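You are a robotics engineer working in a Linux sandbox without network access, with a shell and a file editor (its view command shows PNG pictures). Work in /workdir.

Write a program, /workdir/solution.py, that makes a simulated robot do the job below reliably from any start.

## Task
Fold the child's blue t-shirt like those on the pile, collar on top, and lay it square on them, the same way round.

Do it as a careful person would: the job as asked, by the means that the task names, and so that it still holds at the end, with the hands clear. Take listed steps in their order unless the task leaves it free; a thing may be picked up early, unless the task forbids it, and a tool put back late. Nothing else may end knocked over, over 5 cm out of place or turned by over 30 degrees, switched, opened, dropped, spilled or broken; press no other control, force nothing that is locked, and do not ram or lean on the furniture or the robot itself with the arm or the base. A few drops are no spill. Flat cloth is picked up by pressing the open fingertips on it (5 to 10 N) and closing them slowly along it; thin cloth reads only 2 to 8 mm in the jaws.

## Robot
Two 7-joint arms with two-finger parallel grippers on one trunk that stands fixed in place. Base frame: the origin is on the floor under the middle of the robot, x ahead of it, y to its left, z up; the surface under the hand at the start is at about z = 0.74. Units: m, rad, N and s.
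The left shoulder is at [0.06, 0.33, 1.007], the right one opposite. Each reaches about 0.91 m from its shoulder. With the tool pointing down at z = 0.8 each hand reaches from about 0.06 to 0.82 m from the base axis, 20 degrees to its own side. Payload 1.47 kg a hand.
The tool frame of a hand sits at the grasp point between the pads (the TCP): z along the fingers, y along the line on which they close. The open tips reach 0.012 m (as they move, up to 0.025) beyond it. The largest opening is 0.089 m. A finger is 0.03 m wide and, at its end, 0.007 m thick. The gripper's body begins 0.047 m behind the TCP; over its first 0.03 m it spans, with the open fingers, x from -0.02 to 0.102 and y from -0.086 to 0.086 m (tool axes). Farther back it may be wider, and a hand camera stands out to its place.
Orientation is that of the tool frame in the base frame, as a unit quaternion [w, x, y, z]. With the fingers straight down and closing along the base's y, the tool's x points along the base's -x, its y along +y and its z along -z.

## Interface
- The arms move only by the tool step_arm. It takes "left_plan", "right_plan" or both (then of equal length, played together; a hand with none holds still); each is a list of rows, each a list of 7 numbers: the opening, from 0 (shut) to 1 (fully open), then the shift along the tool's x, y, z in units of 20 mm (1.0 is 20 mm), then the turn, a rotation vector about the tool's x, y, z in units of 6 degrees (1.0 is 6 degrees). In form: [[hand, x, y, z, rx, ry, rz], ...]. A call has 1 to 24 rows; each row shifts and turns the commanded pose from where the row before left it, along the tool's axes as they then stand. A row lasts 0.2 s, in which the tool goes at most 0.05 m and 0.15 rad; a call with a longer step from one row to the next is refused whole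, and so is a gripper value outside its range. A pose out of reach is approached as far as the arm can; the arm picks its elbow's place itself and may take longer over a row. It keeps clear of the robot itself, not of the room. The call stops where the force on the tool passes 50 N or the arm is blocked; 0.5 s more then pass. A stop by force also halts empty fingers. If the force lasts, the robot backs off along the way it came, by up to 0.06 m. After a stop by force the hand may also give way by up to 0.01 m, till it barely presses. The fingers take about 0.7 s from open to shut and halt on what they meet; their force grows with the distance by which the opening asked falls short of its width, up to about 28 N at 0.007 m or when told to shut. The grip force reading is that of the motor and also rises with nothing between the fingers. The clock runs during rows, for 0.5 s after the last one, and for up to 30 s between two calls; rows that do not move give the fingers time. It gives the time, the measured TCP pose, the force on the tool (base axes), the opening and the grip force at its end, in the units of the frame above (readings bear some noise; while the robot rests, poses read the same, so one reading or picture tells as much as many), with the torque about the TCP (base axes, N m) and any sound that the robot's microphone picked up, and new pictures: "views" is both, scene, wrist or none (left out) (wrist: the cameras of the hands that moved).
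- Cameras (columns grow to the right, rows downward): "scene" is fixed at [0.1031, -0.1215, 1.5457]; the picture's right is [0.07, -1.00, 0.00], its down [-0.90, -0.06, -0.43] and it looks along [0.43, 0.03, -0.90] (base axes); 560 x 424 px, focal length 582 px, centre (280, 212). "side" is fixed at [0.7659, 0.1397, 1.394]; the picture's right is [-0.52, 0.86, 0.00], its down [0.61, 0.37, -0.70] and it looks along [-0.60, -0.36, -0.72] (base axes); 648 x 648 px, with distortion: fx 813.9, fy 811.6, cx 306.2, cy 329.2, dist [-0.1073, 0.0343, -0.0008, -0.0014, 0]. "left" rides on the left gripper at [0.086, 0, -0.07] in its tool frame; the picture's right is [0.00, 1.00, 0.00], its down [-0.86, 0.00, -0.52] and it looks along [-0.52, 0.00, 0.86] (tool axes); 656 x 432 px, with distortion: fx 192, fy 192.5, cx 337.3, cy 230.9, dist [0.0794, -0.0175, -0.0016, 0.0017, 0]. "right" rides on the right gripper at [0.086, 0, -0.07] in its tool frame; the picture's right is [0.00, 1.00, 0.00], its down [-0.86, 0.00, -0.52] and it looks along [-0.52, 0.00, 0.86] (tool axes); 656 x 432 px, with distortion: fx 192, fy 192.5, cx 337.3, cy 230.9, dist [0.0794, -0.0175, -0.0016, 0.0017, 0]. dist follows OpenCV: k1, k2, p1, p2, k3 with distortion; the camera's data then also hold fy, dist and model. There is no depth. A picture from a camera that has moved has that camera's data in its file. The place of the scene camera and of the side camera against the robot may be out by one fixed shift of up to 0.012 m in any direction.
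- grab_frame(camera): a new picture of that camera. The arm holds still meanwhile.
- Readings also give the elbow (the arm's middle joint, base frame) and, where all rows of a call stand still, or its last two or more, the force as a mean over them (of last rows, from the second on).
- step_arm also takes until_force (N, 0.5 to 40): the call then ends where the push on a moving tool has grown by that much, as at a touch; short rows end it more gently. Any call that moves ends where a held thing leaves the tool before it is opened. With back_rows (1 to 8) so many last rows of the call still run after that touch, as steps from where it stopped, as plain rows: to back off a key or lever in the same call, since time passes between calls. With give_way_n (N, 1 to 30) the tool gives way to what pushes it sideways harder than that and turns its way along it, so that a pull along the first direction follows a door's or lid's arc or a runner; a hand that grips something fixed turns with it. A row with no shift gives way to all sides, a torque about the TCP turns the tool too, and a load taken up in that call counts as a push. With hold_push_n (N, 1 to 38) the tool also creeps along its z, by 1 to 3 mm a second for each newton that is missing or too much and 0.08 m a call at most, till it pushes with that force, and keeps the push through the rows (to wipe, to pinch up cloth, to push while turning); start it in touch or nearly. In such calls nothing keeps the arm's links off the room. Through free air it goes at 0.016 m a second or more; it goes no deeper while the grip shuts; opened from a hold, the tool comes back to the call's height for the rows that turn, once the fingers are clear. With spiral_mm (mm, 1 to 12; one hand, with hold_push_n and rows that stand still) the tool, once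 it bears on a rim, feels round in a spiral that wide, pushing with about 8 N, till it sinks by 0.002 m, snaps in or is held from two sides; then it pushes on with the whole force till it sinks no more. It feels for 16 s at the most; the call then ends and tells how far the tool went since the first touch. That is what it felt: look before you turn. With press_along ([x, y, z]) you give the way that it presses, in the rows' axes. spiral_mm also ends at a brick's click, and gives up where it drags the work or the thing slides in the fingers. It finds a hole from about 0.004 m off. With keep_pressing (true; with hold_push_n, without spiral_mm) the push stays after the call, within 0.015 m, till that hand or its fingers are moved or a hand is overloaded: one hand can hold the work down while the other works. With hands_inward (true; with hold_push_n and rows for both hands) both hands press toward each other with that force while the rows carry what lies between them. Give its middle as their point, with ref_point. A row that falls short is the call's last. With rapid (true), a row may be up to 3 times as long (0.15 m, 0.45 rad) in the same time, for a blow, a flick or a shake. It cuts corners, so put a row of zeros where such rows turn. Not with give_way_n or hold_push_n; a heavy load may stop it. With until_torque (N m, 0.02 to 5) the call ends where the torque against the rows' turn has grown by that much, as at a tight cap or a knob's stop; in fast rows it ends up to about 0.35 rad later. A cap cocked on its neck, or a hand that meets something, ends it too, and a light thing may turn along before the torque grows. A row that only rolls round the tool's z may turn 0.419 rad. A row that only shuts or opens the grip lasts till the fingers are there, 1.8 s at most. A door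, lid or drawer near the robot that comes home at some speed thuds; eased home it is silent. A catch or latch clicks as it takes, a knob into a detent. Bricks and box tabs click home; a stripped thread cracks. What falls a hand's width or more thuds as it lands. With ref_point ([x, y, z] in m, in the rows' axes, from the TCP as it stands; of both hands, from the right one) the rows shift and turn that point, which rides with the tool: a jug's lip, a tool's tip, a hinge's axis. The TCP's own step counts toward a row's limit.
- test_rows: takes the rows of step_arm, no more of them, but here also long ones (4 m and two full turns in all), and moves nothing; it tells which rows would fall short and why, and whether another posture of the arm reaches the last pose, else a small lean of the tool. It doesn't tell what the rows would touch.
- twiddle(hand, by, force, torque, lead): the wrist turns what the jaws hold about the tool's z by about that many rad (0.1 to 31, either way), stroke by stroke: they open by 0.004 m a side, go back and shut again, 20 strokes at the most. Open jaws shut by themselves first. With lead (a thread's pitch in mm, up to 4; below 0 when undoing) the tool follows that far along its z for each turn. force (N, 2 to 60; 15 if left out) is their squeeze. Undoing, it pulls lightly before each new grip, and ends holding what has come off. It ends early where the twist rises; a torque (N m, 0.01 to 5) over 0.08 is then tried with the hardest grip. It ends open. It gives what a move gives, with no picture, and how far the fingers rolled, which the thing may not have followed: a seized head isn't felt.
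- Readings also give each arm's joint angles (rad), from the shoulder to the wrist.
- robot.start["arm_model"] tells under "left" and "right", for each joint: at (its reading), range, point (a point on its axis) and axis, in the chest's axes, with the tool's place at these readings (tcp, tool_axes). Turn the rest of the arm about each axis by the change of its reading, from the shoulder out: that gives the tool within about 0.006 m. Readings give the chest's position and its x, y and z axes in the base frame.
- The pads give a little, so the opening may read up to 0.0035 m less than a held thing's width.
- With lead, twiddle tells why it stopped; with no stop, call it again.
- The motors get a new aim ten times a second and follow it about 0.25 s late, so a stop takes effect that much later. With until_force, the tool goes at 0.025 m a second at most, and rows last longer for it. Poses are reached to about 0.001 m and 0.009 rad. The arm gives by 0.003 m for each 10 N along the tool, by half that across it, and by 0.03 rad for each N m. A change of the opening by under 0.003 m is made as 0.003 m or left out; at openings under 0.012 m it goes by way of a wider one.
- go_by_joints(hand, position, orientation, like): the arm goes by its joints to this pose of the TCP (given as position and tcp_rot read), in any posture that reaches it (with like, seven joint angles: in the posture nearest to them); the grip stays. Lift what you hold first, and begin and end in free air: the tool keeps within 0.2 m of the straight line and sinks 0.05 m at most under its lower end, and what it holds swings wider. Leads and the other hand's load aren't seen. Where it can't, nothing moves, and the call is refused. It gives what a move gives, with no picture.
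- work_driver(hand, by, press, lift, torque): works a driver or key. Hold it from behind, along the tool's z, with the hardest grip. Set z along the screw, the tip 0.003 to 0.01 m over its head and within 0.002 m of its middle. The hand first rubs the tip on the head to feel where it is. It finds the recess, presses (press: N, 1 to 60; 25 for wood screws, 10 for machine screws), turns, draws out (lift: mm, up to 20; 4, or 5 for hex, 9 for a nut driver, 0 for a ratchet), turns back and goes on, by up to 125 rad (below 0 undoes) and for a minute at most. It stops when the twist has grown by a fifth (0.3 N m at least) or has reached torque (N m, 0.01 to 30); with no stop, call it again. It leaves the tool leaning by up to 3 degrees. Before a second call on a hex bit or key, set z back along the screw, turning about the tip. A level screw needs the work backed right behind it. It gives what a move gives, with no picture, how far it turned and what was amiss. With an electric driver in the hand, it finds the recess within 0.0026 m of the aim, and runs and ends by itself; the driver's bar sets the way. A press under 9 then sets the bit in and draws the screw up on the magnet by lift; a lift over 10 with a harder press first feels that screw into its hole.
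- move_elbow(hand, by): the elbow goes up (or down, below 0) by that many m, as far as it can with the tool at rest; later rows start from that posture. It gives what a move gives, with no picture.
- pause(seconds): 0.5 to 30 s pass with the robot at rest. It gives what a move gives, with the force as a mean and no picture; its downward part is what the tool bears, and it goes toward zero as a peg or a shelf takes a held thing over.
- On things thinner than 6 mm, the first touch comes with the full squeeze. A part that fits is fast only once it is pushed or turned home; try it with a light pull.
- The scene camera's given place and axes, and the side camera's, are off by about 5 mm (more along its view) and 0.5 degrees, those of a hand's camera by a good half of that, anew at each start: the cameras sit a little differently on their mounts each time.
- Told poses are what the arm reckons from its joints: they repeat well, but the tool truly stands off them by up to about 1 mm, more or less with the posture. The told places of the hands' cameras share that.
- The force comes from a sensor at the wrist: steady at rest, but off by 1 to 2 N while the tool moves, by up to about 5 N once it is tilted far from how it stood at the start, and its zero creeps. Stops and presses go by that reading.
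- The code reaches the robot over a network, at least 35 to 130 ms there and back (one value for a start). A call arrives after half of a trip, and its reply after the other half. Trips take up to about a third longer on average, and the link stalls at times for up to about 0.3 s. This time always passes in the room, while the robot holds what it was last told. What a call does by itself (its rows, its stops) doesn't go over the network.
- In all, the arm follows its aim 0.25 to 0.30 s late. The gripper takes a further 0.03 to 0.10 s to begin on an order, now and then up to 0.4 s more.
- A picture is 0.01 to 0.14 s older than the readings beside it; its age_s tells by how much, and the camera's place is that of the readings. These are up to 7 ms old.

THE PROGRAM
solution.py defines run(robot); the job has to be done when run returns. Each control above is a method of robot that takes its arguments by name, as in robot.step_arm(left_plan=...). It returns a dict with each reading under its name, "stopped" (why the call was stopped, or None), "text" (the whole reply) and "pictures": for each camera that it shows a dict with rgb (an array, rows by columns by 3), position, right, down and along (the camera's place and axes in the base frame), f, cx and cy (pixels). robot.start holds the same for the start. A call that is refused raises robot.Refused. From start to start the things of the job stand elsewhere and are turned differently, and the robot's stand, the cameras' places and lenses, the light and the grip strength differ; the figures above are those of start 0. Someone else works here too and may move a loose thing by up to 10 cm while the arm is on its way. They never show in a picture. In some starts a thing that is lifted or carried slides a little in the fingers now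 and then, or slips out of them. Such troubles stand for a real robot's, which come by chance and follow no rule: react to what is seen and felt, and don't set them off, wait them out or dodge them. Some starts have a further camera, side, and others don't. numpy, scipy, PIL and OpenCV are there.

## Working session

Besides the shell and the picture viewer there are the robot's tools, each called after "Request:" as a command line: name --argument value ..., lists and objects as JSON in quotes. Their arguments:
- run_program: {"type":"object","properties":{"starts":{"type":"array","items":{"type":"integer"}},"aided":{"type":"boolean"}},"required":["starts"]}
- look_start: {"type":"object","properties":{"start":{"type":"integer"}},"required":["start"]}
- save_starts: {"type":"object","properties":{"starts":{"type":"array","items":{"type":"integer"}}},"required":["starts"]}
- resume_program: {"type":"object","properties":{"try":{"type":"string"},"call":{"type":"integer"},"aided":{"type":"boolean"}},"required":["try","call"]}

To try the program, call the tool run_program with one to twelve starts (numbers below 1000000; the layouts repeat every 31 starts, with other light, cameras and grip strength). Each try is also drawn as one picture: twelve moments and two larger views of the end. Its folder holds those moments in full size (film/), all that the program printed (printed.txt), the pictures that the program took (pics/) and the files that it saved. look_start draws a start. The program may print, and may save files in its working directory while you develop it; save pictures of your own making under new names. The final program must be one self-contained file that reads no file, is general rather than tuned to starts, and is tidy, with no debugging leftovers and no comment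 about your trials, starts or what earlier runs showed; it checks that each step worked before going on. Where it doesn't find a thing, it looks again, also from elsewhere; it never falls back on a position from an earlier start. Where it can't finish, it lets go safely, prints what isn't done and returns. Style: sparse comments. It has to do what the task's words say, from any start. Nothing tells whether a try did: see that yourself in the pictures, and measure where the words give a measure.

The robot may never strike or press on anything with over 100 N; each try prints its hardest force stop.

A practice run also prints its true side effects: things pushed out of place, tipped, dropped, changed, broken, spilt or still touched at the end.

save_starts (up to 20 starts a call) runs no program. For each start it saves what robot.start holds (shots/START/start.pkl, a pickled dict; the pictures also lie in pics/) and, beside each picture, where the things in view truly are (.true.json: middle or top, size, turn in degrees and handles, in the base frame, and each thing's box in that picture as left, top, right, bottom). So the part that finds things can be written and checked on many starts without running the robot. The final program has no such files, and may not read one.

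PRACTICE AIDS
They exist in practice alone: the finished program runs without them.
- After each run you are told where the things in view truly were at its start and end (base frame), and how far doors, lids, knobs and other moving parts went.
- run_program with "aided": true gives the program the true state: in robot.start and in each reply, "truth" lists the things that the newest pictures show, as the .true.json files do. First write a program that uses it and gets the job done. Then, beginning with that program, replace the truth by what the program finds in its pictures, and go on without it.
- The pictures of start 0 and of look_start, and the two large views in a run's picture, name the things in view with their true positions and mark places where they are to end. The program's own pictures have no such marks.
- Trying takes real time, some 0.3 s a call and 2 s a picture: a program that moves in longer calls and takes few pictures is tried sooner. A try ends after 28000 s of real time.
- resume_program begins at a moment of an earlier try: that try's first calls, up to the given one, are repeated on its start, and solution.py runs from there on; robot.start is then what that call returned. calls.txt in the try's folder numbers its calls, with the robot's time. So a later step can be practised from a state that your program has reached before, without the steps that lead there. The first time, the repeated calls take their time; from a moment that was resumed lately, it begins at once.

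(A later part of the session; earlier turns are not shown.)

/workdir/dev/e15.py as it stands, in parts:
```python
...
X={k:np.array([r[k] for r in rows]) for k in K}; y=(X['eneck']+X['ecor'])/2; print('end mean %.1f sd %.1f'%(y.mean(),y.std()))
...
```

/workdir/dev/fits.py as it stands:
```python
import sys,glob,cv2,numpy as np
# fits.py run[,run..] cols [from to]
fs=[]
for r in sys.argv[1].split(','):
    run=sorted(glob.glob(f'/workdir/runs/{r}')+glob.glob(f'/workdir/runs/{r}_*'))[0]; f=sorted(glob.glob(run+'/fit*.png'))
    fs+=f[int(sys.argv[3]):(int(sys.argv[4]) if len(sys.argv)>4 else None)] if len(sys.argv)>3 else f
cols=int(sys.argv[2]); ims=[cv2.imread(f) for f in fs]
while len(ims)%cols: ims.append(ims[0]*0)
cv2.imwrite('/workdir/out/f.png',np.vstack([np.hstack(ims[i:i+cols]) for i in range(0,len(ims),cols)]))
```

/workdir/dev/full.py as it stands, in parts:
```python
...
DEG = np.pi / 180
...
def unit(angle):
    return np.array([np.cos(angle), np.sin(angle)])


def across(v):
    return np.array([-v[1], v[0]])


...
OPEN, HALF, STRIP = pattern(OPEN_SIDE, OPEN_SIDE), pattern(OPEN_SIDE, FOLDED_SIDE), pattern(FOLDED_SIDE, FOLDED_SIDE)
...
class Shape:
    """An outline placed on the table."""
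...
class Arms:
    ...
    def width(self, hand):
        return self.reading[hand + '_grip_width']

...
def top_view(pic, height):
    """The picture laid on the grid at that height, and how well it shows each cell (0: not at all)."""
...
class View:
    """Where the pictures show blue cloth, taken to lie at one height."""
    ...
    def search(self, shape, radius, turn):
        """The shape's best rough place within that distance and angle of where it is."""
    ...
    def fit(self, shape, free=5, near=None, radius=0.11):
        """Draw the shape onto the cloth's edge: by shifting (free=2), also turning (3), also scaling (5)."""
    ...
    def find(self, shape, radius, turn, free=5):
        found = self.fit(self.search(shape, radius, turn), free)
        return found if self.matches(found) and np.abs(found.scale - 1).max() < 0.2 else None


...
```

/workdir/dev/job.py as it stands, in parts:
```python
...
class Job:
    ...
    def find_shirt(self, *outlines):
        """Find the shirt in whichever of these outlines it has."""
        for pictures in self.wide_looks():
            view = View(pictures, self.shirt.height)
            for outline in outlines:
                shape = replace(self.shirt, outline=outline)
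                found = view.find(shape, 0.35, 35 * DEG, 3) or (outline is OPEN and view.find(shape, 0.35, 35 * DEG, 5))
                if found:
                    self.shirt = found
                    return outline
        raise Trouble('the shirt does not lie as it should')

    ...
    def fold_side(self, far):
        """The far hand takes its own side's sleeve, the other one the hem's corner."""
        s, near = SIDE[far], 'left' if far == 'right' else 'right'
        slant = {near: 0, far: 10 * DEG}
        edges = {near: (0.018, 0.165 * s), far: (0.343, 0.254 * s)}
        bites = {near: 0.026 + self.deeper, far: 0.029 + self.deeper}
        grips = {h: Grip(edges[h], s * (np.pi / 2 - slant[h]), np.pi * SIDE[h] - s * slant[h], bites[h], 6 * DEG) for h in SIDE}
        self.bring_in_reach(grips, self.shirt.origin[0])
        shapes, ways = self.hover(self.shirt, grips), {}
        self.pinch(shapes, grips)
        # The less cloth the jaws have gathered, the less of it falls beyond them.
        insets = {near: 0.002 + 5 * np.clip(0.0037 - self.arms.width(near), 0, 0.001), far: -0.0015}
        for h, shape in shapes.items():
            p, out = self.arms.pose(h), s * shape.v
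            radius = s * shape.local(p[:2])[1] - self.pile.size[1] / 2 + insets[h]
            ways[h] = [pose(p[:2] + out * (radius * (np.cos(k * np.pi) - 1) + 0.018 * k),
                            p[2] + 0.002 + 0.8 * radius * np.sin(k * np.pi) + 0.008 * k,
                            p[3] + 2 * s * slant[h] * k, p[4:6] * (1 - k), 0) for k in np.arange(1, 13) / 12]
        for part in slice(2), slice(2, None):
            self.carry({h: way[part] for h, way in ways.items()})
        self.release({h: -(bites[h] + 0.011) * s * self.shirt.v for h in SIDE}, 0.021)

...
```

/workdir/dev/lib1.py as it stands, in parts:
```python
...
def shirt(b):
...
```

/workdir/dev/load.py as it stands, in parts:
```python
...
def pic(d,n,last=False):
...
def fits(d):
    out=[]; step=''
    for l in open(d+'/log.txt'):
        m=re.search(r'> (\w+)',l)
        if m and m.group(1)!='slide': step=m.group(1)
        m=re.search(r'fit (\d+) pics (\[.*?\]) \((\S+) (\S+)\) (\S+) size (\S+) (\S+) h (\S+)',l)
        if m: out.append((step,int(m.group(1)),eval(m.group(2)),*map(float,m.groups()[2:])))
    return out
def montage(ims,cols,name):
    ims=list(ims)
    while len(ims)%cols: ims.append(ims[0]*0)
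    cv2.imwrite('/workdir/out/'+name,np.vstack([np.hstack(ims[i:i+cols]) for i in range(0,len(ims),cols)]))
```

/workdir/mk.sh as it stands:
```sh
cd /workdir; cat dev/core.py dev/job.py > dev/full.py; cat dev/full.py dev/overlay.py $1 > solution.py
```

View /workdir/out/m.png

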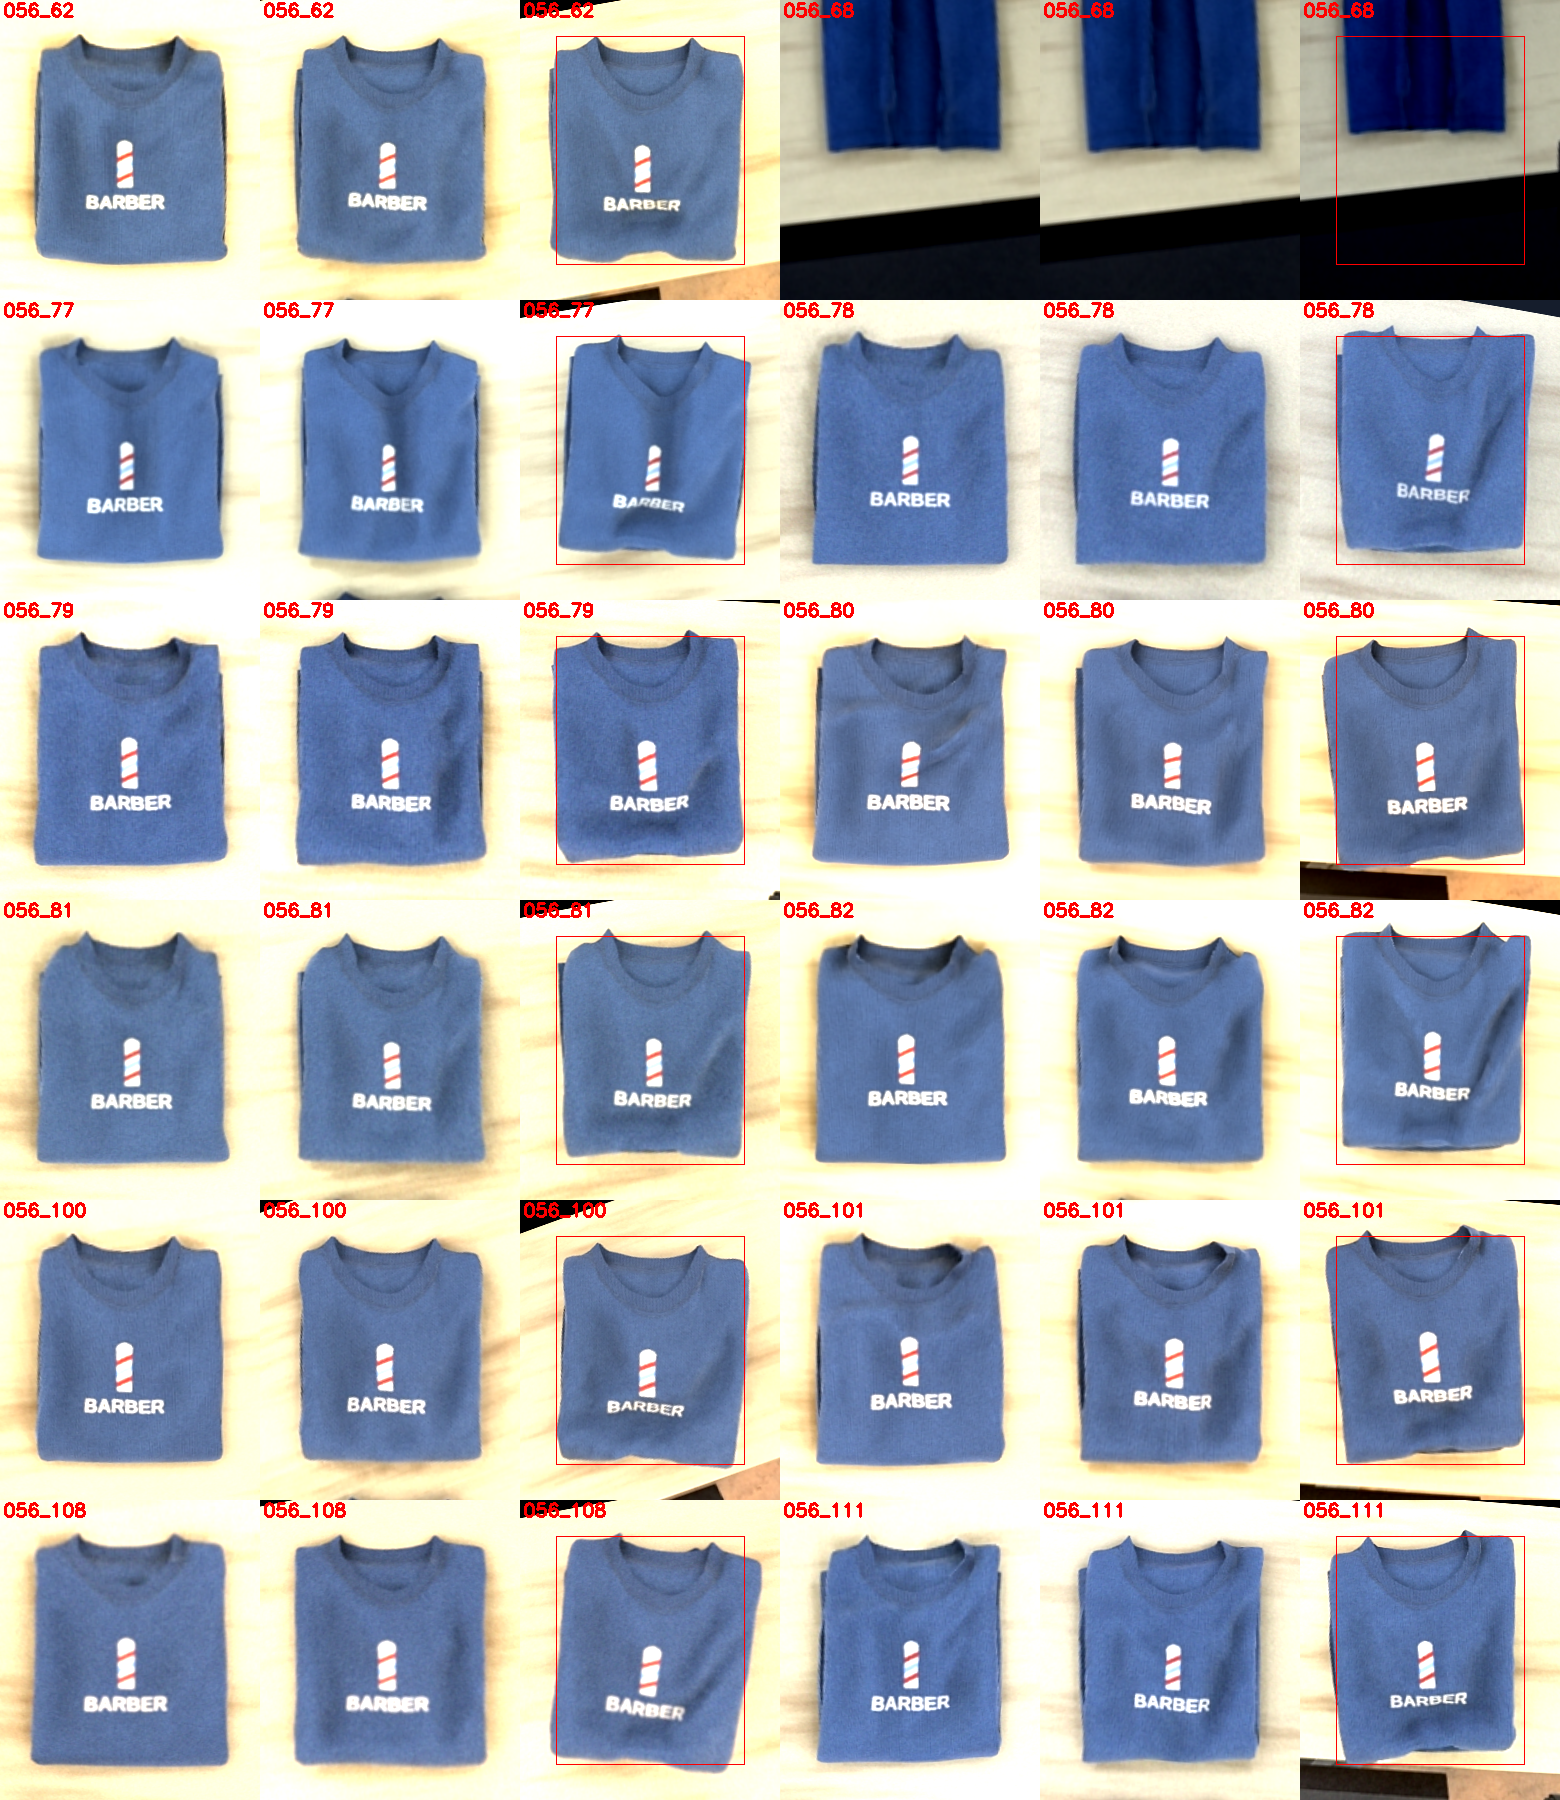

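```bash
cd /workdir && grep -v -E 'elbows|inplace' runs/056_start68/log.txt | sed -n 1,62p | cut -c1-170; cd dev; python fits.py 056_start68 6 0 24
```

```text
  12.2    fit 1 pics [5] (0.422 -0.426) 11.1 size 0.218 0.180 h 0.771 mis [0.069, 0.007, 0.0] 
  12.2   pile (0.422 -0.426) 11.1 size 0.218 0.180 h 0.771
  12.2      T own [[0.255, -0.091], [0.286, 0.24], [0.639, 0.293], [0.591, -0.21]] cor [[0.255, -0.091], [0.591, -0.21], [0.639, 0.293], [0.286, 0.24]] top 0.748 neck [0.
  12.2      P [0.417, -0.432, 0.771] 11.0
  16.9    fit 2 pics [6, 7] (0.282 0.141) -4.7 size 0.440 0.186 h 0.742 mis [0.301, 0.257, 0.238] NO MATCH
  16.9    fit 3 pics [6, 7] (0.277 0.069) -5.1 size 0.440 0.356 h 0.742 mis [0.174, 0.145, 0.15] NO MATCH
  16.9    fit 4 pics [6, 7] (0.278 0.071) -4.8 size 0.440 0.526 h 0.742 mis [0.17, 0.055, 0.008] 
  16.9   shirt (0.278 0.071) -4.8 size 0.440 0.526 h 0.742
  16.9      T own [[0.255, -0.091], [0.286, 0.24], [0.639, 0.293], [0.591, -0.21]] cor [[0.255, -0.091], [0.591, -0.21], [0.639, 0.293], [0.286, 0.24]] top 0.748 neck [0.
  16.9 > fold_side right
  26.8    fit 5 pics [8] (0.271 0.072) -4.8 size 0.440 0.526 h 0.742 mis [0.047, 0.0, 0.0] 
  26.8    fit 6 pics [9] (0.276 0.074) -4.8 size 0.440 0.526 h 0.742 mis [0.056, 0.0, 0.0] 
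  29.7       call 18 l tip [0.276, -0.086, 0.743] F [0.3, 0.2, 3.5] w 0.0355 j3 0.4 r tip [0.597, -0.197, 0.742] F [0.2, -0.2, 1.8] w 0.0389 j3 -0.1 
  31.1       call 19 l tip [0.276, -0.087, 0.742] F [-1.4, -0.7, 6.8] w 0.0360 j3 0.4 r tip [0.597, -0.197, 0.741] F [-0.7, -1.2, 6.3] w 0.0391 j3 -0.1 
  31.1    fit 7 pics [10] (0.271 0.072) -4.8 size 0.440 0.526 h 0.742 mis [0.023, 0.0, 0.0] 
  31.1    fit 8 pics [11] (0.276 0.074) -4.8 size 0.440 0.526 h 0.742 mis [0.094, 0.002, 0.0] 
  34.1       call 22 l tip [0.277, -0.071, 0.743] F [0.7, -1.0, 5.5] w 0.0040 j3 0.4 r tip [0.595, -0.178, 0.741] F [0.5, -1.4, 4.1] w 0.0040 j3 -0.1 
  35.5       call 23 l tip [0.277, -0.065, 0.765] F [0.1, 0.0, -0.1] w 0.0040 j3 0.5 r tip [0.596, -0.164, 0.795] F [0.1, -0.1, -0.4] w 0.0040 j3 -0.1 
  38.2       call 24 l tip [0.284, 0.019, 0.754] F [0.0, 0.0, 0.1] w 0.0036 j3 0.5 r tip [0.617, 0.068, 0.751] F [-0.1, 0.2, -0.2] w 0.0040 j3 -0.1 
  44.4    fit 9 pics [12, 13] (0.276 0.080) -4.1 size 0.440 0.186 h 0.742 mis [0.253, 0.188, 0.178] NO MATCH
  44.4    fit 10 pics [12, 13] (0.276 0.070) -2.8 size 0.440 0.356 h 0.742 mis [0.238, 0.102, 0.029] 
  44.4   shirt (0.276 0.070) -2.8 size 0.440 0.356 h 0.742
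  44.4      T own [[0.268, 0.042], [0.283, 0.237], [0.637, 0.291], [0.609, 0.107]] cor [[0.26, -0.019], [0.689, -0.049], [0.637, 0.291], [0.283, 0.237]] top 0.761 neck [0
  44.4 > fold_side left
  51.3    fit 11 pics [14] (0.284 0.055) -2.8 size 0.440 0.356 h 0.742 mis [0.046, 0.0, 0.0] 
  51.3    fit 12 pics [15] (0.275 0.072) -2.8 size 0.440 0.356 h 0.742 mis [0.055, 0.0, 0.0] 
  54.4       call 34 l tip [0.638, 0.282, 0.743] F [-0.4, 0.3, 4.7] w 0.0396 j3 0.2 r tip [0.301, 0.228, 0.742] F [-0.5, 0.5, 2.3] w 0.0360 j3 0.6 
  55.8       call 35 l tip [0.638, 0.282, 0.743] F [-0.8, 1.0, 5.9] w 0.0400 j3 0.2 r tip [0.301, 0.229, 0.741] F [-0.1, 0.6, 5.7] w 0.0364 j3 0.6 
  55.8    fit 13 pics [16] (0.284 0.055) -2.8 size 0.440 0.356 h 0.742 mis [0.043, 0.001, 0.0] 
  55.8    fit 14 pics [17] (0.275 0.072) -2.8 size 0.440 0.356 h 0.742 mis [0.079, 0.001, 0.001] 
  58.8       call 38 l tip [0.635, 0.265, 0.743] F [0.2, 1.5, 5.7] w 0.0024 j3 0.2 r tip [0.3, 0.213, 0.741] F [-0.1, 1.6, 4.6] w 0.0024 j3 0.6 
  60.0       call 39 l tip [0.633, 0.249, 0.798] F [0.0, 0.1, -0.1] w 0.0024 j3 0.2 r tip [0.3, 0.206, 0.765] F [-0.2, 0.2, 0.0] w 0.0024 j3 0.6 
  62.7       call 40 l tip [0.624, 0.012, 0.754] F [0.4, 0.3, 0.5] w 0.0024 j3 0.1 r tip [0.295, 0.114, 0.751] F [0.1, -0.1, 0.4] w 0.0024 j3 0.6 
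  70.4    fit 15 pics [18, 19] (0.274 0.083) -8.4 size 0.440 0.186 h 0.742 mis [0.302, 0.22, 0.141] NO MATCH
  73.2    fit 19 pics [20, 21] (0.276 0.083) -7.7 size 0.440 0.186 h 0.742 mis [0.258, 0.161, 0.073] NO MATCH
  73.2    fit 20 pics [20, 21] (0.275 0.079) -4.3 size 0.440 0.356 h 0.742 mis [0.277, 0.227, 0.219] NO MATCH
  77.0    fit 23 pics [22, 23] (0.272 0.069) -6.3 size 0.440 0.186 h 0.742 mis [0.269, 0.163, 0.091] NO MATCH
  77.0 !! find_shirt the shirt does not lie as it should
  77.0 ['left_joint angles: [0.316, -0.433, 0.243, 2.147, -0.019, 1.222, 0.55]', 'right_joint angles: [-0.084, -0.641, 0.225, 2.293, 0.115, 1.255, 0.091]']
  77.0 > let_go
  81.3    fit 27 pics [24, 25] (0.274 0.084) -8.7 size 0.440 0.186 h 0.742 mis [0.305, 0.222, 0.148] NO MATCH
  83.5    fit 31 pics [26, 27] (0.276 0.083) -7.7 size 0.440 0.186 h 0.742 mis [0.251, 0.151, 0.066] NO MATCH
  83.5    fit 32 pics [26, 27] (0.275 0.078) -4.3 size 0.440 0.356 h 0.742 mis [0.276, 0.226, 0.219] NO MATCH
  87.4    fit 35 pics [28, 29] (0.272 0.069) -6.4 size 0.440 0.186 h 0.742 mis [0.26, 0.16, 0.09] NO MATCH
  87.4 !! find_shirt the shirt does not lie as it should
  87.4 ['left_joint angles: [0.356, -0.424, 0.209, 2.142, -0.035, 1.22, 0.565]', 'right_joint angles: [-0.168, -0.658, 0.284, 2.3, 0.164, 1.255, 0.045]']
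  87.4 > let_go
  91.7    fit 39 pics [30, 31] (0.274 0.084) -8.6 size 0.440 0.186 h 0.742 mis [0.306, 0.222, 0.144] NO MATCH
  94.0    fit 43 pics [32, 33] (0.277 0.083) -7.6 size 0.440 0.186 h 0.742 mis [0.255, 0.158, 0.066] NO MATCH
  94.0    fit 44 pics [32, 33] (0.276 0.079) -4.3 size 0.440 0.356 h 0.742 mis [0.28, 0.226, 0.218] NO MATCH
  94.0    fit 46 pics [32, 33] (0.301 -0.022) 24.7 size 0.446 0.352 h 0.742 mis [0.396, 0.335, 0.294] NO MATCH
  98.0    fit 47 pics [34, 35] (0.273 0.070) -6.5 size 0.440 0.186 h 0.742 mis [0.256, 0.151, 0.086] NO MATCH
  98.0 !! find_shirt the shirt does not lie as it should
  98.0 ['left_joint angles: [0.436, -0.422, 0.147, 2.145, -0.07, 1.222, 0.592]', 'right_joint angles: [-0.267, -0.677, 0.351, 2.293, 0.22, 1.271, -0.005]']
  98.0 > let_go
 102.2    fit 51 pics [36, 37] (0.274 0.084) -8.6 size 0.440 0.186 h 0.742 mis [0.303, 0.22, 0.147] NO MATCH
 104.4    fit 55 pics [38, 39] (0.277 0.083) -7.6 size 0.440 0.186 h 0.742 mis [0.263, 0.165, 0.075] NO MATCH
 104.4    fit 56 pics [38, 39] (0.276 0.078) -4.3 size 0.440 0.356 h 0.742 mis [0.279, 0.228, 0.22] NO MATCH
 108.2    fit 59 pics [40, 41] (0.272 0.068) -6.3 size 0.440 0.186 h 0.742 mis [0.249, 0.15, 0.091] NO MATCH
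 108.2 !! find_shirt the shirt does not lie as it should
 108.2 ['left_joint angles: [0.501, -0.419, 0.096, 2.147, -0.093, 1.227, 0.614]', 'right_joint angles: [-0.382, -0.705, 0.426, 2.29, 0.284, 1.285, -0.068]']
 108.2 > let_go
```

View /workdir/out/f.png

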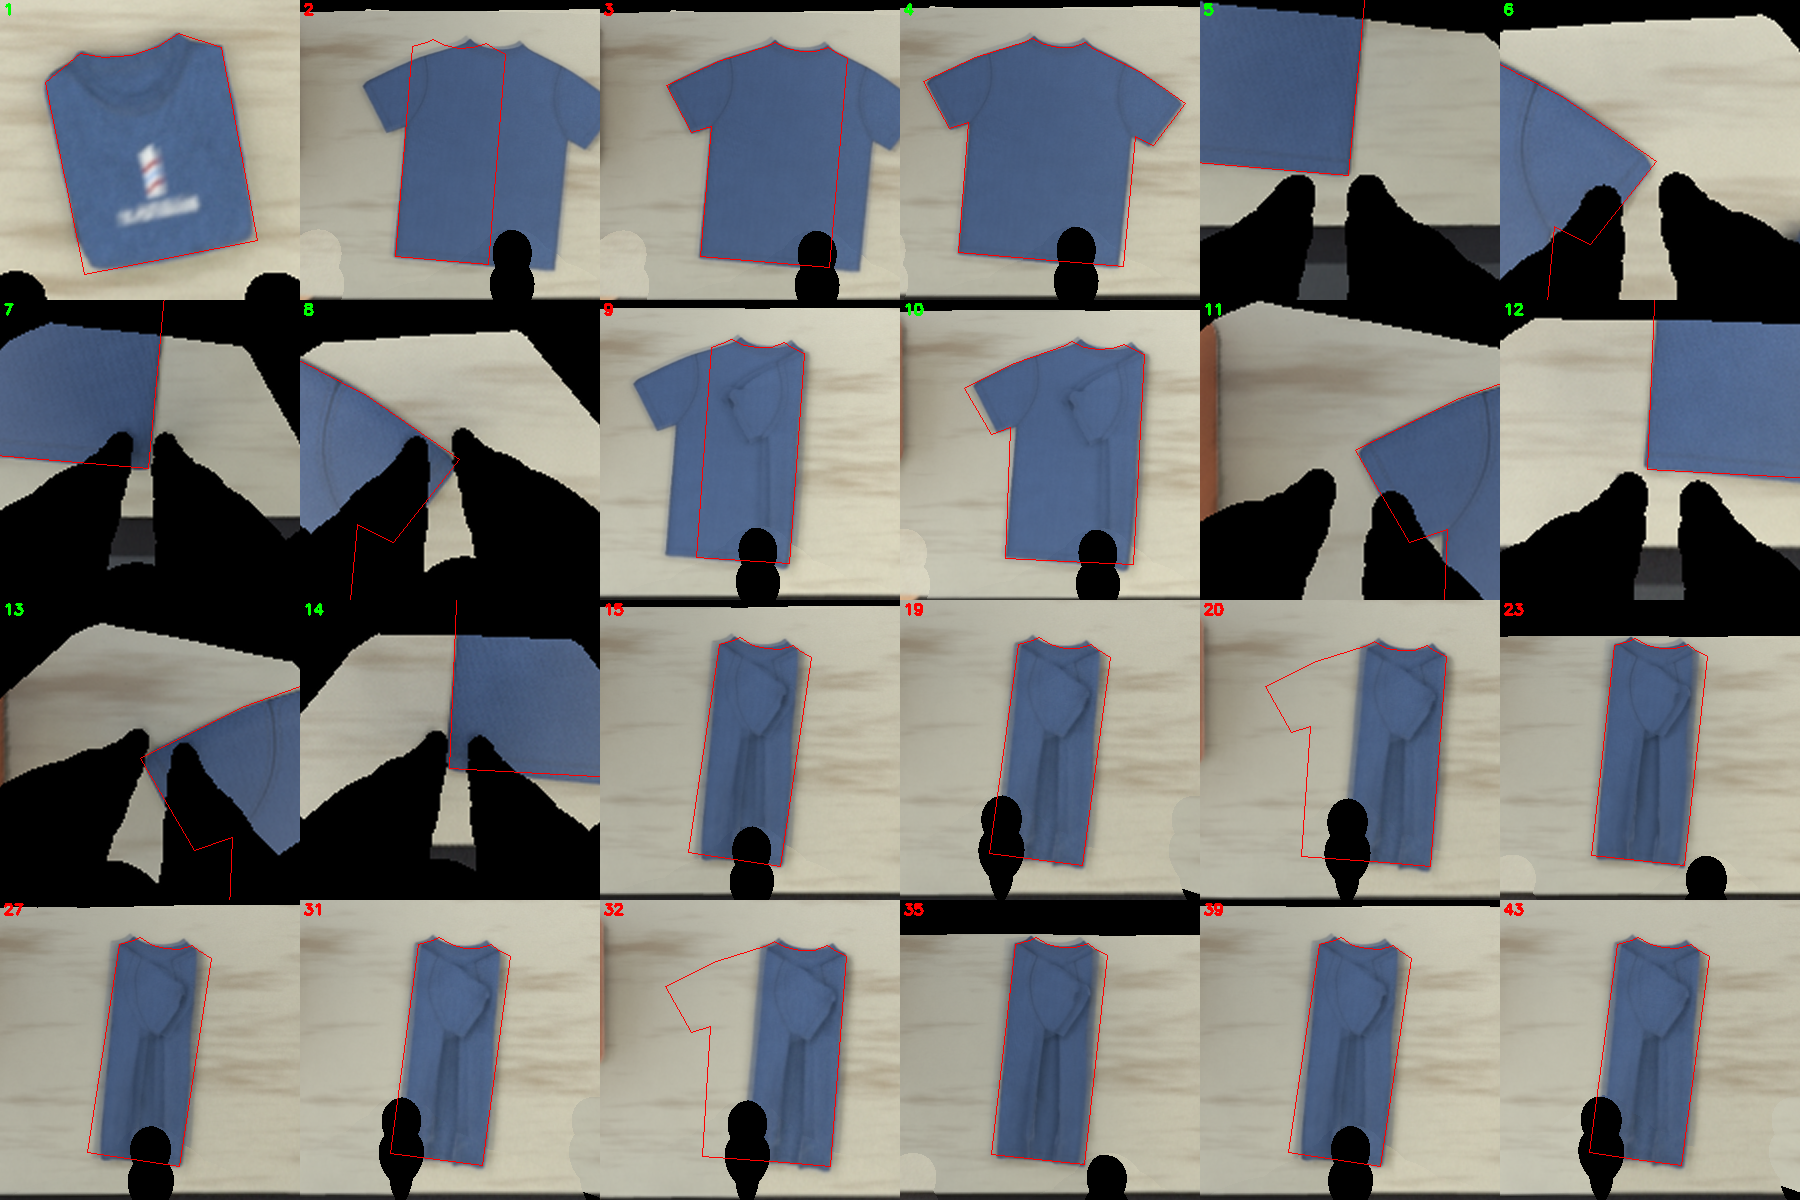

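```bash
cd /workdir/dev && cat > e19.py <<'E'
from load import *
from dataclasses import replace
R=[]
for d in sum([sorted(glob.glob(f'/workdir/runs/{r}_*')) for r in sys.argv[1:]],[]):
    F=fits(d); f=[x for x in F if x[7]>0.45][0]; P=[pic(d,n) for n in f[2]]
    sh=S.Shape(S.OPEN,np.array(f[3:5]),f[5]*S.DEG,np.ones(2),0.742); m=S.View(P,0.742).fit(sh,5)
    one=[S.View([p],0.742).fit(m,5) for p in P]
    R.append(np.r_[m.scale,one[0].scale,one[1].scale,np.mean([o.scale for o in one],0),np.mean([o.scale for o in one])]); print(d.split('/')[-1].ljust(13),R[-1].round(3),((one[0].origin-one[1].origin)*1000).round())
R=np.array(R); print(R.mean(0).round(4),R.std(0).round(4),sep='\n')
E
python e19.py 048 052 056
```

```text
048_start55   [1.01  0.993 1.01  0.985 1.009 0.986 1.01  0.986 0.998] [0. 5.]
048_start60   [1.02  0.992 1.023 1.003 1.011 0.99  1.017 0.996 1.007] [-4. -2.]
048_start62   [1.01  0.979 1.009 0.987 1.012 0.991 1.011 0.989 1.   ] [ 2. -4.]
048_start64   [1.005 0.986 1.    0.976 1.012 0.988 1.006 0.982 0.994] [3. 4.]
048_start67   [1.003 0.989 1.003 0.98  1.005 0.981 1.004 0.98  0.992] [-5.  5.]
048_start68   [1.009 0.968 1.007 0.988 1.013 0.995 1.01  0.991 1.001] [-4. -9.]
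048_start69   [1.02  0.996 1.017 0.992 1.012 0.99  1.015 0.991 1.003] [-6.  5.]
048_start70   [1.002 0.976 0.999 0.976 1.005 0.985 1.002 0.981 0.991] [ 6. -1.]
048_start72   [1.01  0.974 1.015 0.993 1.004 0.981 1.009 0.987 0.998] [-2. -4.]
048_start73   [1.008 0.992 1.009 0.987 1.011 0.989 1.01  0.988 0.999] [-4.  2.]
048_start74   [1.014 0.993 1.014 0.993 1.01  0.986 1.012 0.989 1.001] [-5.  3.]
048_start76   [1.003 0.995 1.007 0.985 1.    0.979 1.003 0.982 0.993] [8. 9.]
052_start100  [0.992 0.987 0.989 0.964 1.012 0.991 1.    0.978 0.989] [7. 5.]
052_start101  [1.005 0.988 0.999 0.977 1.019 0.996 1.009 0.986 0.998] [0. 2.]
052_start102  [1.001 0.988 1.001 0.979 1.015 0.994 1.008 0.987 0.998] [-4.  3.]
052_start103  [1.008 0.98  1.006 0.988 1.018 0.999 1.012 0.993 1.003] [ 3. -4.]
052_start104  [1.01  0.987 1.015 0.989 1.004 0.982 1.009 0.985 0.997] [-5.  1.]
052_start105  [1.011 0.984 1.008 0.988 1.02  0.994 1.014 0.991 1.003] [ 4. -1.]
052_start106  [1.006 0.994 1.006 0.985 1.005 0.984 1.006 0.985 0.995] [-0.  7.]
052_start107  [1.018 0.979 1.023 1.003 1.009 0.991 1.016 0.997 1.007] [-2. -8.]
052_start108  [1.006 0.972 1.002 0.98  1.027 1.005 1.014 0.993 1.004] [ 5. -8.]
052_start109  [0.992 0.983 0.994 0.972 1.004 0.982 0.999 0.977 0.988] [9. 3.]
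052_start110  [1.014 1.001 1.017 0.995 1.01  0.988 1.013 0.991 1.002] [0. 7.]
052_start111  [0.993 0.988 0.986 0.964 1.009 0.983 0.997 0.973 0.985] [ 2. 10.]
056_start100  [0.992 0.987 0.988 0.964 1.011 0.99  1.    0.977 0.989] [7. 6.]
056_start101  [1.005 0.988 0.999 0.977 1.019 0.995 1.009 0.986 0.997] [0. 2.]
056_start108  [1.006 0.972 1.001 0.979 1.027 1.006 1.014 0.992 1.003] [ 5. -7.]
056_start111  [0.994 0.987 0.986 0.964 1.009 0.984 0.997 0.974 0.986] [4. 8.]
056_start62   [1.01  0.978 1.01  0.988 1.012 0.992 1.011 0.99  1.   ] [ 2. -5.]
056_start68   [1.009 0.968 1.008 0.989 1.012 0.993 1.01  0.991 1.001] [-4. -9.]
056_start77   [1.009 0.981 1.015 0.995 0.998 0.978 1.007 0.987 0.997] [4. 0.]
056_start78   [1.018 0.987 1.018 0.997 1.012 0.989 1.015 0.993 1.004] [-3. -2.]
056_start79   [1.006 0.969 1.004 0.984 1.024 1.003 1.014 0.993 1.004] [-2. -9.]
056_start80   [1.009 0.971 1.001 0.98  1.031 1.009 1.016 0.995 1.005] [ 7. -8.]
056_start81   [1.003 0.988 1.006 0.982 1.008 0.986 1.007 0.984 0.996] [5. 1.]
056_start82   [1.013 0.996 1.018 0.994 1.009 0.986 1.014 0.99  1.002] [0. 6.]
[1.0068 0.9844 1.006  0.9839 1.012  0.99   1.009  0.987  0.998 ]
[0.0074 0.0086 0.0097 0.01   0.0074 0.0075 0.0055 0.0061 0.0057]
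```

```bash
cd /workdir && python - <<'E'
s=open('dev/job.py').read()
old=s[s.index("                shape = replace(self.shirt, outline=outline)"):s.index("                    return outline")]
new='''                found = view.find(replace(self.shirt, outline=outline), 0.35, 35 * DEG, 5)
                if found:
                    # The two cameras disagree by a few percent; only a larger difference is the shirt's own.
                    resized = outline is OPEN and np.abs(found.scale - 1).max() > 0.05
                    self.shirt = found if resized else replace(found, scale=self.shirt.scale)
                    self.shirt.origin = found.origin + found.middle - self.shirt.middle
'''
s=s.replace(old,new)
s=s.replace("{near: 0.002 + 5 * np.clip(0.0037 - self.arms.width(near), 0, 0.001), far: -0.0015}","{near: 5 * np.clip(0.0037 - self.arms.width(near), 0, 0.001), far: -0.003}")
open('dev/job.py','w').write(s)
E
sh mk.sh; cd dev; sed -i 's/^    i=\[i for i,l in enumerate(L) if . steer . in l\]\[0\]; n=/    if not any(" steer " in l for l in L): continue\n    i=[i for i,l in enumerate(L) if " steer " in l][0]; n=/' e14.py; python e15.py 056 | head -13;  python e14.py 056
```

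```text
         steer before    now    ang   now2   ang2    mid  right      w     pv     pa  tneck   tcor  tfold   perr  eneck   ecor  efold
056_100   -3.8    5.0    0.9   -2.9    2.8   -3.1    0.9    4.2    6.8    7.3   -1.2    2.8   -2.0   -0.7    5.0    2.0   -1.4    2.9
056_101    3.6   -5.0  -10.1   -2.8  -11.3   -2.0   -3.5   -0.0    7.6   -3.9   -0.4   -2.9   -2.7    3.7   -2.3   14.3   12.2   -1.7
056_108   -9.4    1.0    9.5    0.5    1.3   -2.0    3.7   -4.7    4.3    2.0   -0.7   -2.1   -6.7    5.4    4.7  -10.6  -15.3   12.3
056_111    2.7   -2.0   -8.6   -4.0   -9.3   -5.0   -3.4   -1.1    6.7   -3.2    1.0   -4.3    3.3    1.2    0.9   12.5   14.7    2.5
056_62    -0.4    2.0   -4.4   -2.8   -7.6   -2.4   -1.3   -4.0    6.9    3.6   -0.5   -4.5   -7.8    2.1    4.6    6.7    2.9    5.7
056_77    -4.8    5.0    2.1   -1.8    3.8   -1.3    2.8    6.9    6.4    3.6    0.8    2.9   -3.1    1.7    6.0   -6.9   -5.1    7.0
056_78    -4.8   -1.0    2.2   -0.8    0.9   -1.5    3.7    0.2    4.8   -0.4   -0.1    3.3   -2.6   -0.4   -0.2   -4.5   -5.6   -2.3
056_79     4.9    2.0  -12.6   -4.5  -13.9   -4.3   -7.1   -8.1    4.8    1.6   -0.1   -7.0   -7.4   -9.1    5.4    8.2   14.3   -4.2
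056_80     9.1   13.0  -18.5   -4.1  -22.8   -3.1   -8.9   -7.4    7.6    8.8    2.4  -17.6  -12.8   -2.2    3.3    9.6   11.6   -0.4
056_81     8.3   -1.0  -17.2   -7.8  -18.1   -8.2   -9.4   -8.4    6.8   -2.0    0.6  -16.0  -17.6    4.6    1.2   -5.4   -0.9   -2.0
056_82    -3.5    3.0    0.0    0.6   -5.0    0.3    0.3    1.8    6.1    1.8    0.5   -0.7   -2.5    1.4    1.5   -4.5   -2.9    1.8
end mean 2.1 sd 8.7
```

View /workdir/out/m.png

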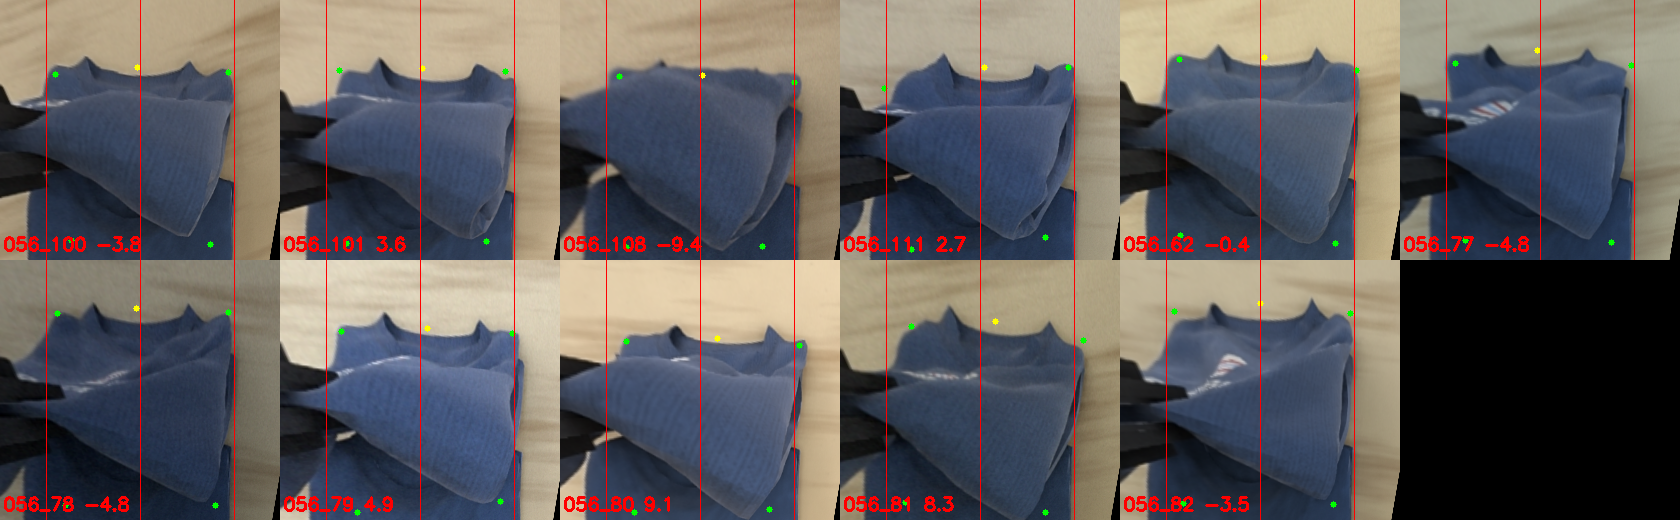

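```bash
cd /workdir/dev && cat > e20.py <<'E'
from load import *
ims=[]
for d in sum([sorted(glob.glob(f'/workdir/runs/{r}*')) for r in sys.argv[1:]],[]):
    L=open(d+'/log.txt').read().split('\n'); F=fits(d); n0=int(re.search(r'pic (\d+)',[l for l in L if ' steer ' in l][0]).group(1)); f=F[-1]
    for n in range(n0,n0+6):
        p=pic(d,n,False); c=np.array(f[3:5]); u=S.unit(f[5]*S.DEG); v=S.across(u); c=c+0.09*u
        g=np.mgrid[0:340,0:280]; G=c+((170-g[0])[...,None]*u+(140-g[1])[...,None]*v)*0.001
        old=S.GRID; S.GRID=G; p['hidden']=[]; rgb,w=S.top_view(p,0.755 if n<n0+2 else 0.79); S.GRID=old
        im=np.uint8(255*(rgb/255)**0.75)[...,::-1].copy()
        for x in (140-94,140,140+94): cv2.line(im,(x,0),(x,340),(0,0,255),1)
        ims.append(im)
montage(ims,6,'m.png')
E
python e20.py 053 054 055
```

```text
(no output)
```

View /workdir/out/m.png

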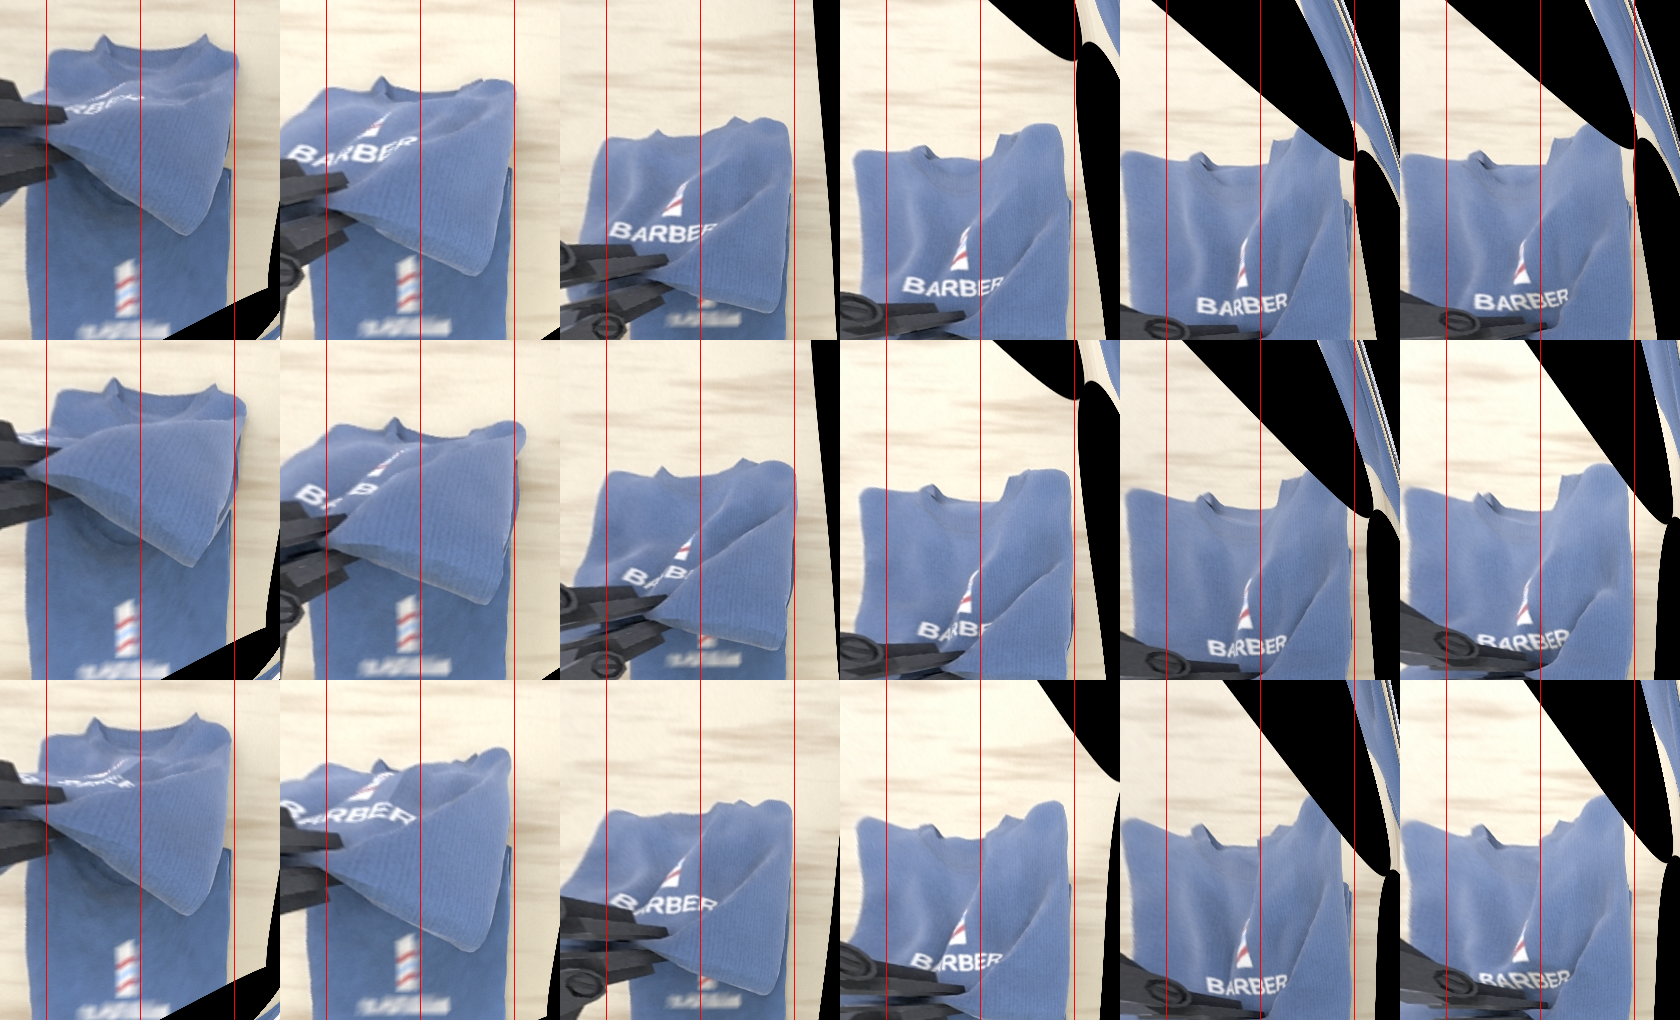

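```bash
cd /workdir/dev && cat >> e15.py <<'E'
print('open loop sd %.1f mean %.1f'%(y0.std(),y0.mean()))
X['avg']=(X['now']+X['now2'])/2
vis=[k for k in X if k in 'before now ang now2 ang2 mid right w pv pa avg'.split()]
for a in 1.2,1.6:
    y0=y-a*X['steer']; out=[]
    for n in 1,2,3:
        for ks in itertools.combinations(vis,n):
            A=np.c_[np.ones(len(y)),np.array([X[k] for k in ks]).T]; b=np.linalg.lstsq(A,y0,rcond=None)[0]; H=np.diag(A@np.linalg.pinv(A))
            out.append((n,np.sqrt(np.mean(((y0-A@b)/(1-H))**2)),ks,b.round(2)))
    print('a',a,'open',y0.std().round(1))
    for n in 1,2,3:
        for o in sorted([o for o in out if o[0]==n],key=lambda o:o[1])[:4]: print('  %.1f'%o[1],o[2],o[3])
for ks in ('steer','tneck','tcor'),('steer','tneck','tcor','perr'):
    A=np.c_[np.ones(len(y)),np.array([X[k] for k in ks]).T]; b=np.linalg.lstsq(A,y,rcond=None)[0]; print(ks,b.round(2),(y-A@b).std().round(1))
E
python e15.py 043 048 056 | tail -58
```

```text
056_80     9.1   13.0  -18.5   -4.1  -22.8   -3.1   -8.9   -7.4    7.6    8.8    2.4  -17.6  -12.8   -2.2    3.3    9.6   11.6   -0.4
056_81     8.3   -1.0  -17.2   -7.8  -18.1   -8.2   -9.4   -8.4    6.8   -2.0    0.6  -16.0  -17.6    4.6    1.2   -5.4   -0.9   -2.0
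056_82    -3.5    3.0    0.0    0.6   -5.0    0.3    0.3    1.8    6.1    1.8    0.5   -0.7   -2.5    1.4    1.5   -4.5   -2.9    1.8
end mean 3.7 sd 7.6
6.2 ('tcor',) [5.63 1.14]
6.8 ('tneck',) [1.96 0.85]
7.7 ('ang2',) [6.06 2.4 ]
7.7 ('ang',) [5.43 2.27]
7.7 ('now2',) [4.62 0.78]
8.1 ('now',) [3.22 0.76]
8.2 ('mid',) [1.85 1.06]
6.0 ('tcor', 'perr') [3.02 1.07 0.94]
6.0 ('pv', 'tcor') [4.77 0.49 1.17]
6.2 ('tcor', 'tfold') [ 6.07  1.1  -0.41]
6.2 ('before', 'tcor') [5.07 0.34 1.19]
6.3 ('ang2', 'tcor') [6.62 0.74 0.94]
6.3 ('ang', 'tcor') [6.29 0.6  0.96]
6.4 ('w', 'tcor') [1.98 0.6  1.13]
6.1 ('ang2', 'tcor', 'perr') [3.98 0.86 0.83 1.01]
6.1 ('tcor', 'tfold', 'perr') [ 3.73  1.06 -0.23  0.77]
6.1 ('ang', 'tcor', 'perr') [3.65 0.72 0.86 1.  ]
6.1 ('pv', 'tcor', 'perr') [3.47 0.27 1.11 0.61]
6.2 ('pv', 'tcor', 'tfold') [ 5.19  0.39  1.14 -0.24]
6.2 ('mid', 'tcor', 'perr') [3.   0.1  1.02 0.93]
6.2 ('right', 'tcor', 'perr') [3.02 0.03 1.05 0.95]
('steer', 'now2') [3.96 0.88 0.44] 7.1
('steer', 'mid') [ 2.52  0.36 -0.03] 7.3
('steer', 'tneck') [2.35 1.13 0.69] 6.3
('steer', 'tneck', 'before') [1.64 1.14 0.74 0.35] 6.1
open loop sd 9.5 mean -0.7
a 1.2 open 8.8
  7.4 ('ang2',) [5.76 2.07]
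  7.5 ('ang',) [5.11 1.92]
  7.6 ('now2',) [4.36 0.65]
  7.7 ('avg',) [3.86 0.66]
  7.0 ('ang2', 'w') [-5.21  2.28  1.93]
  7.2 ('now2', 'ang2') [6.25 0.38 1.32]
  7.2 ('ang', 'w') [-5.46  2.09  1.84]
  7.4 ('ang', 'now2') [5.53 1.12 0.38]
  6.8 ('now', 'ang2', 'avg') [ 8.53 -2.36  2.27  2.4 ]
  6.8 ('now2', 'ang2', 'avg') [ 8.53  2.36  2.27 -2.31]
  6.8 ('now', 'now2', 'ang2') [ 8.53 -1.15  1.2   2.27]
  6.9 ('now2', 'ang2', 'w') [-3.08  0.3   1.66  1.62]
a 1.6 open 10.3
  7.9 ('now2',) [4.87 0.91]
  7.9 ('avg',) [4.33 0.95]
  8.0 ('ang',) [5.75 2.62]
  8.0 ('ang2',) [6.37 2.74]
  7.3 ('now2', 'ang2') [7.14 0.59 1.58]
  7.5 ('ang', 'now2') [6.37 1.43 0.56]
  7.5 ('ang2', 'avg') [6.44 1.52 0.59]
  7.6 ('ang', 'w') [-5.23  2.8   1.91]
  7.1 ('now2', 'ang2', 'w') [-1.29  0.51  1.89  1.46]
  7.2 ('now', 'ang2', 'avg') [ 8.79 -2.02  2.27  2.37]
  7.2 ('now', 'now2', 'ang2') [ 8.79 -0.84  1.19  2.27]
  7.2 ('now2', 'ang2', 'avg') [ 8.79  2.02  2.27 -1.68]
('steer', 'tneck', 'tcor') [5.43 1.1  0.03 0.91] 5.8
('steer', 'tneck', 'tcor', 'perr') [ 3.32  1.13 -0.07  0.98  0.88] 5.4
```

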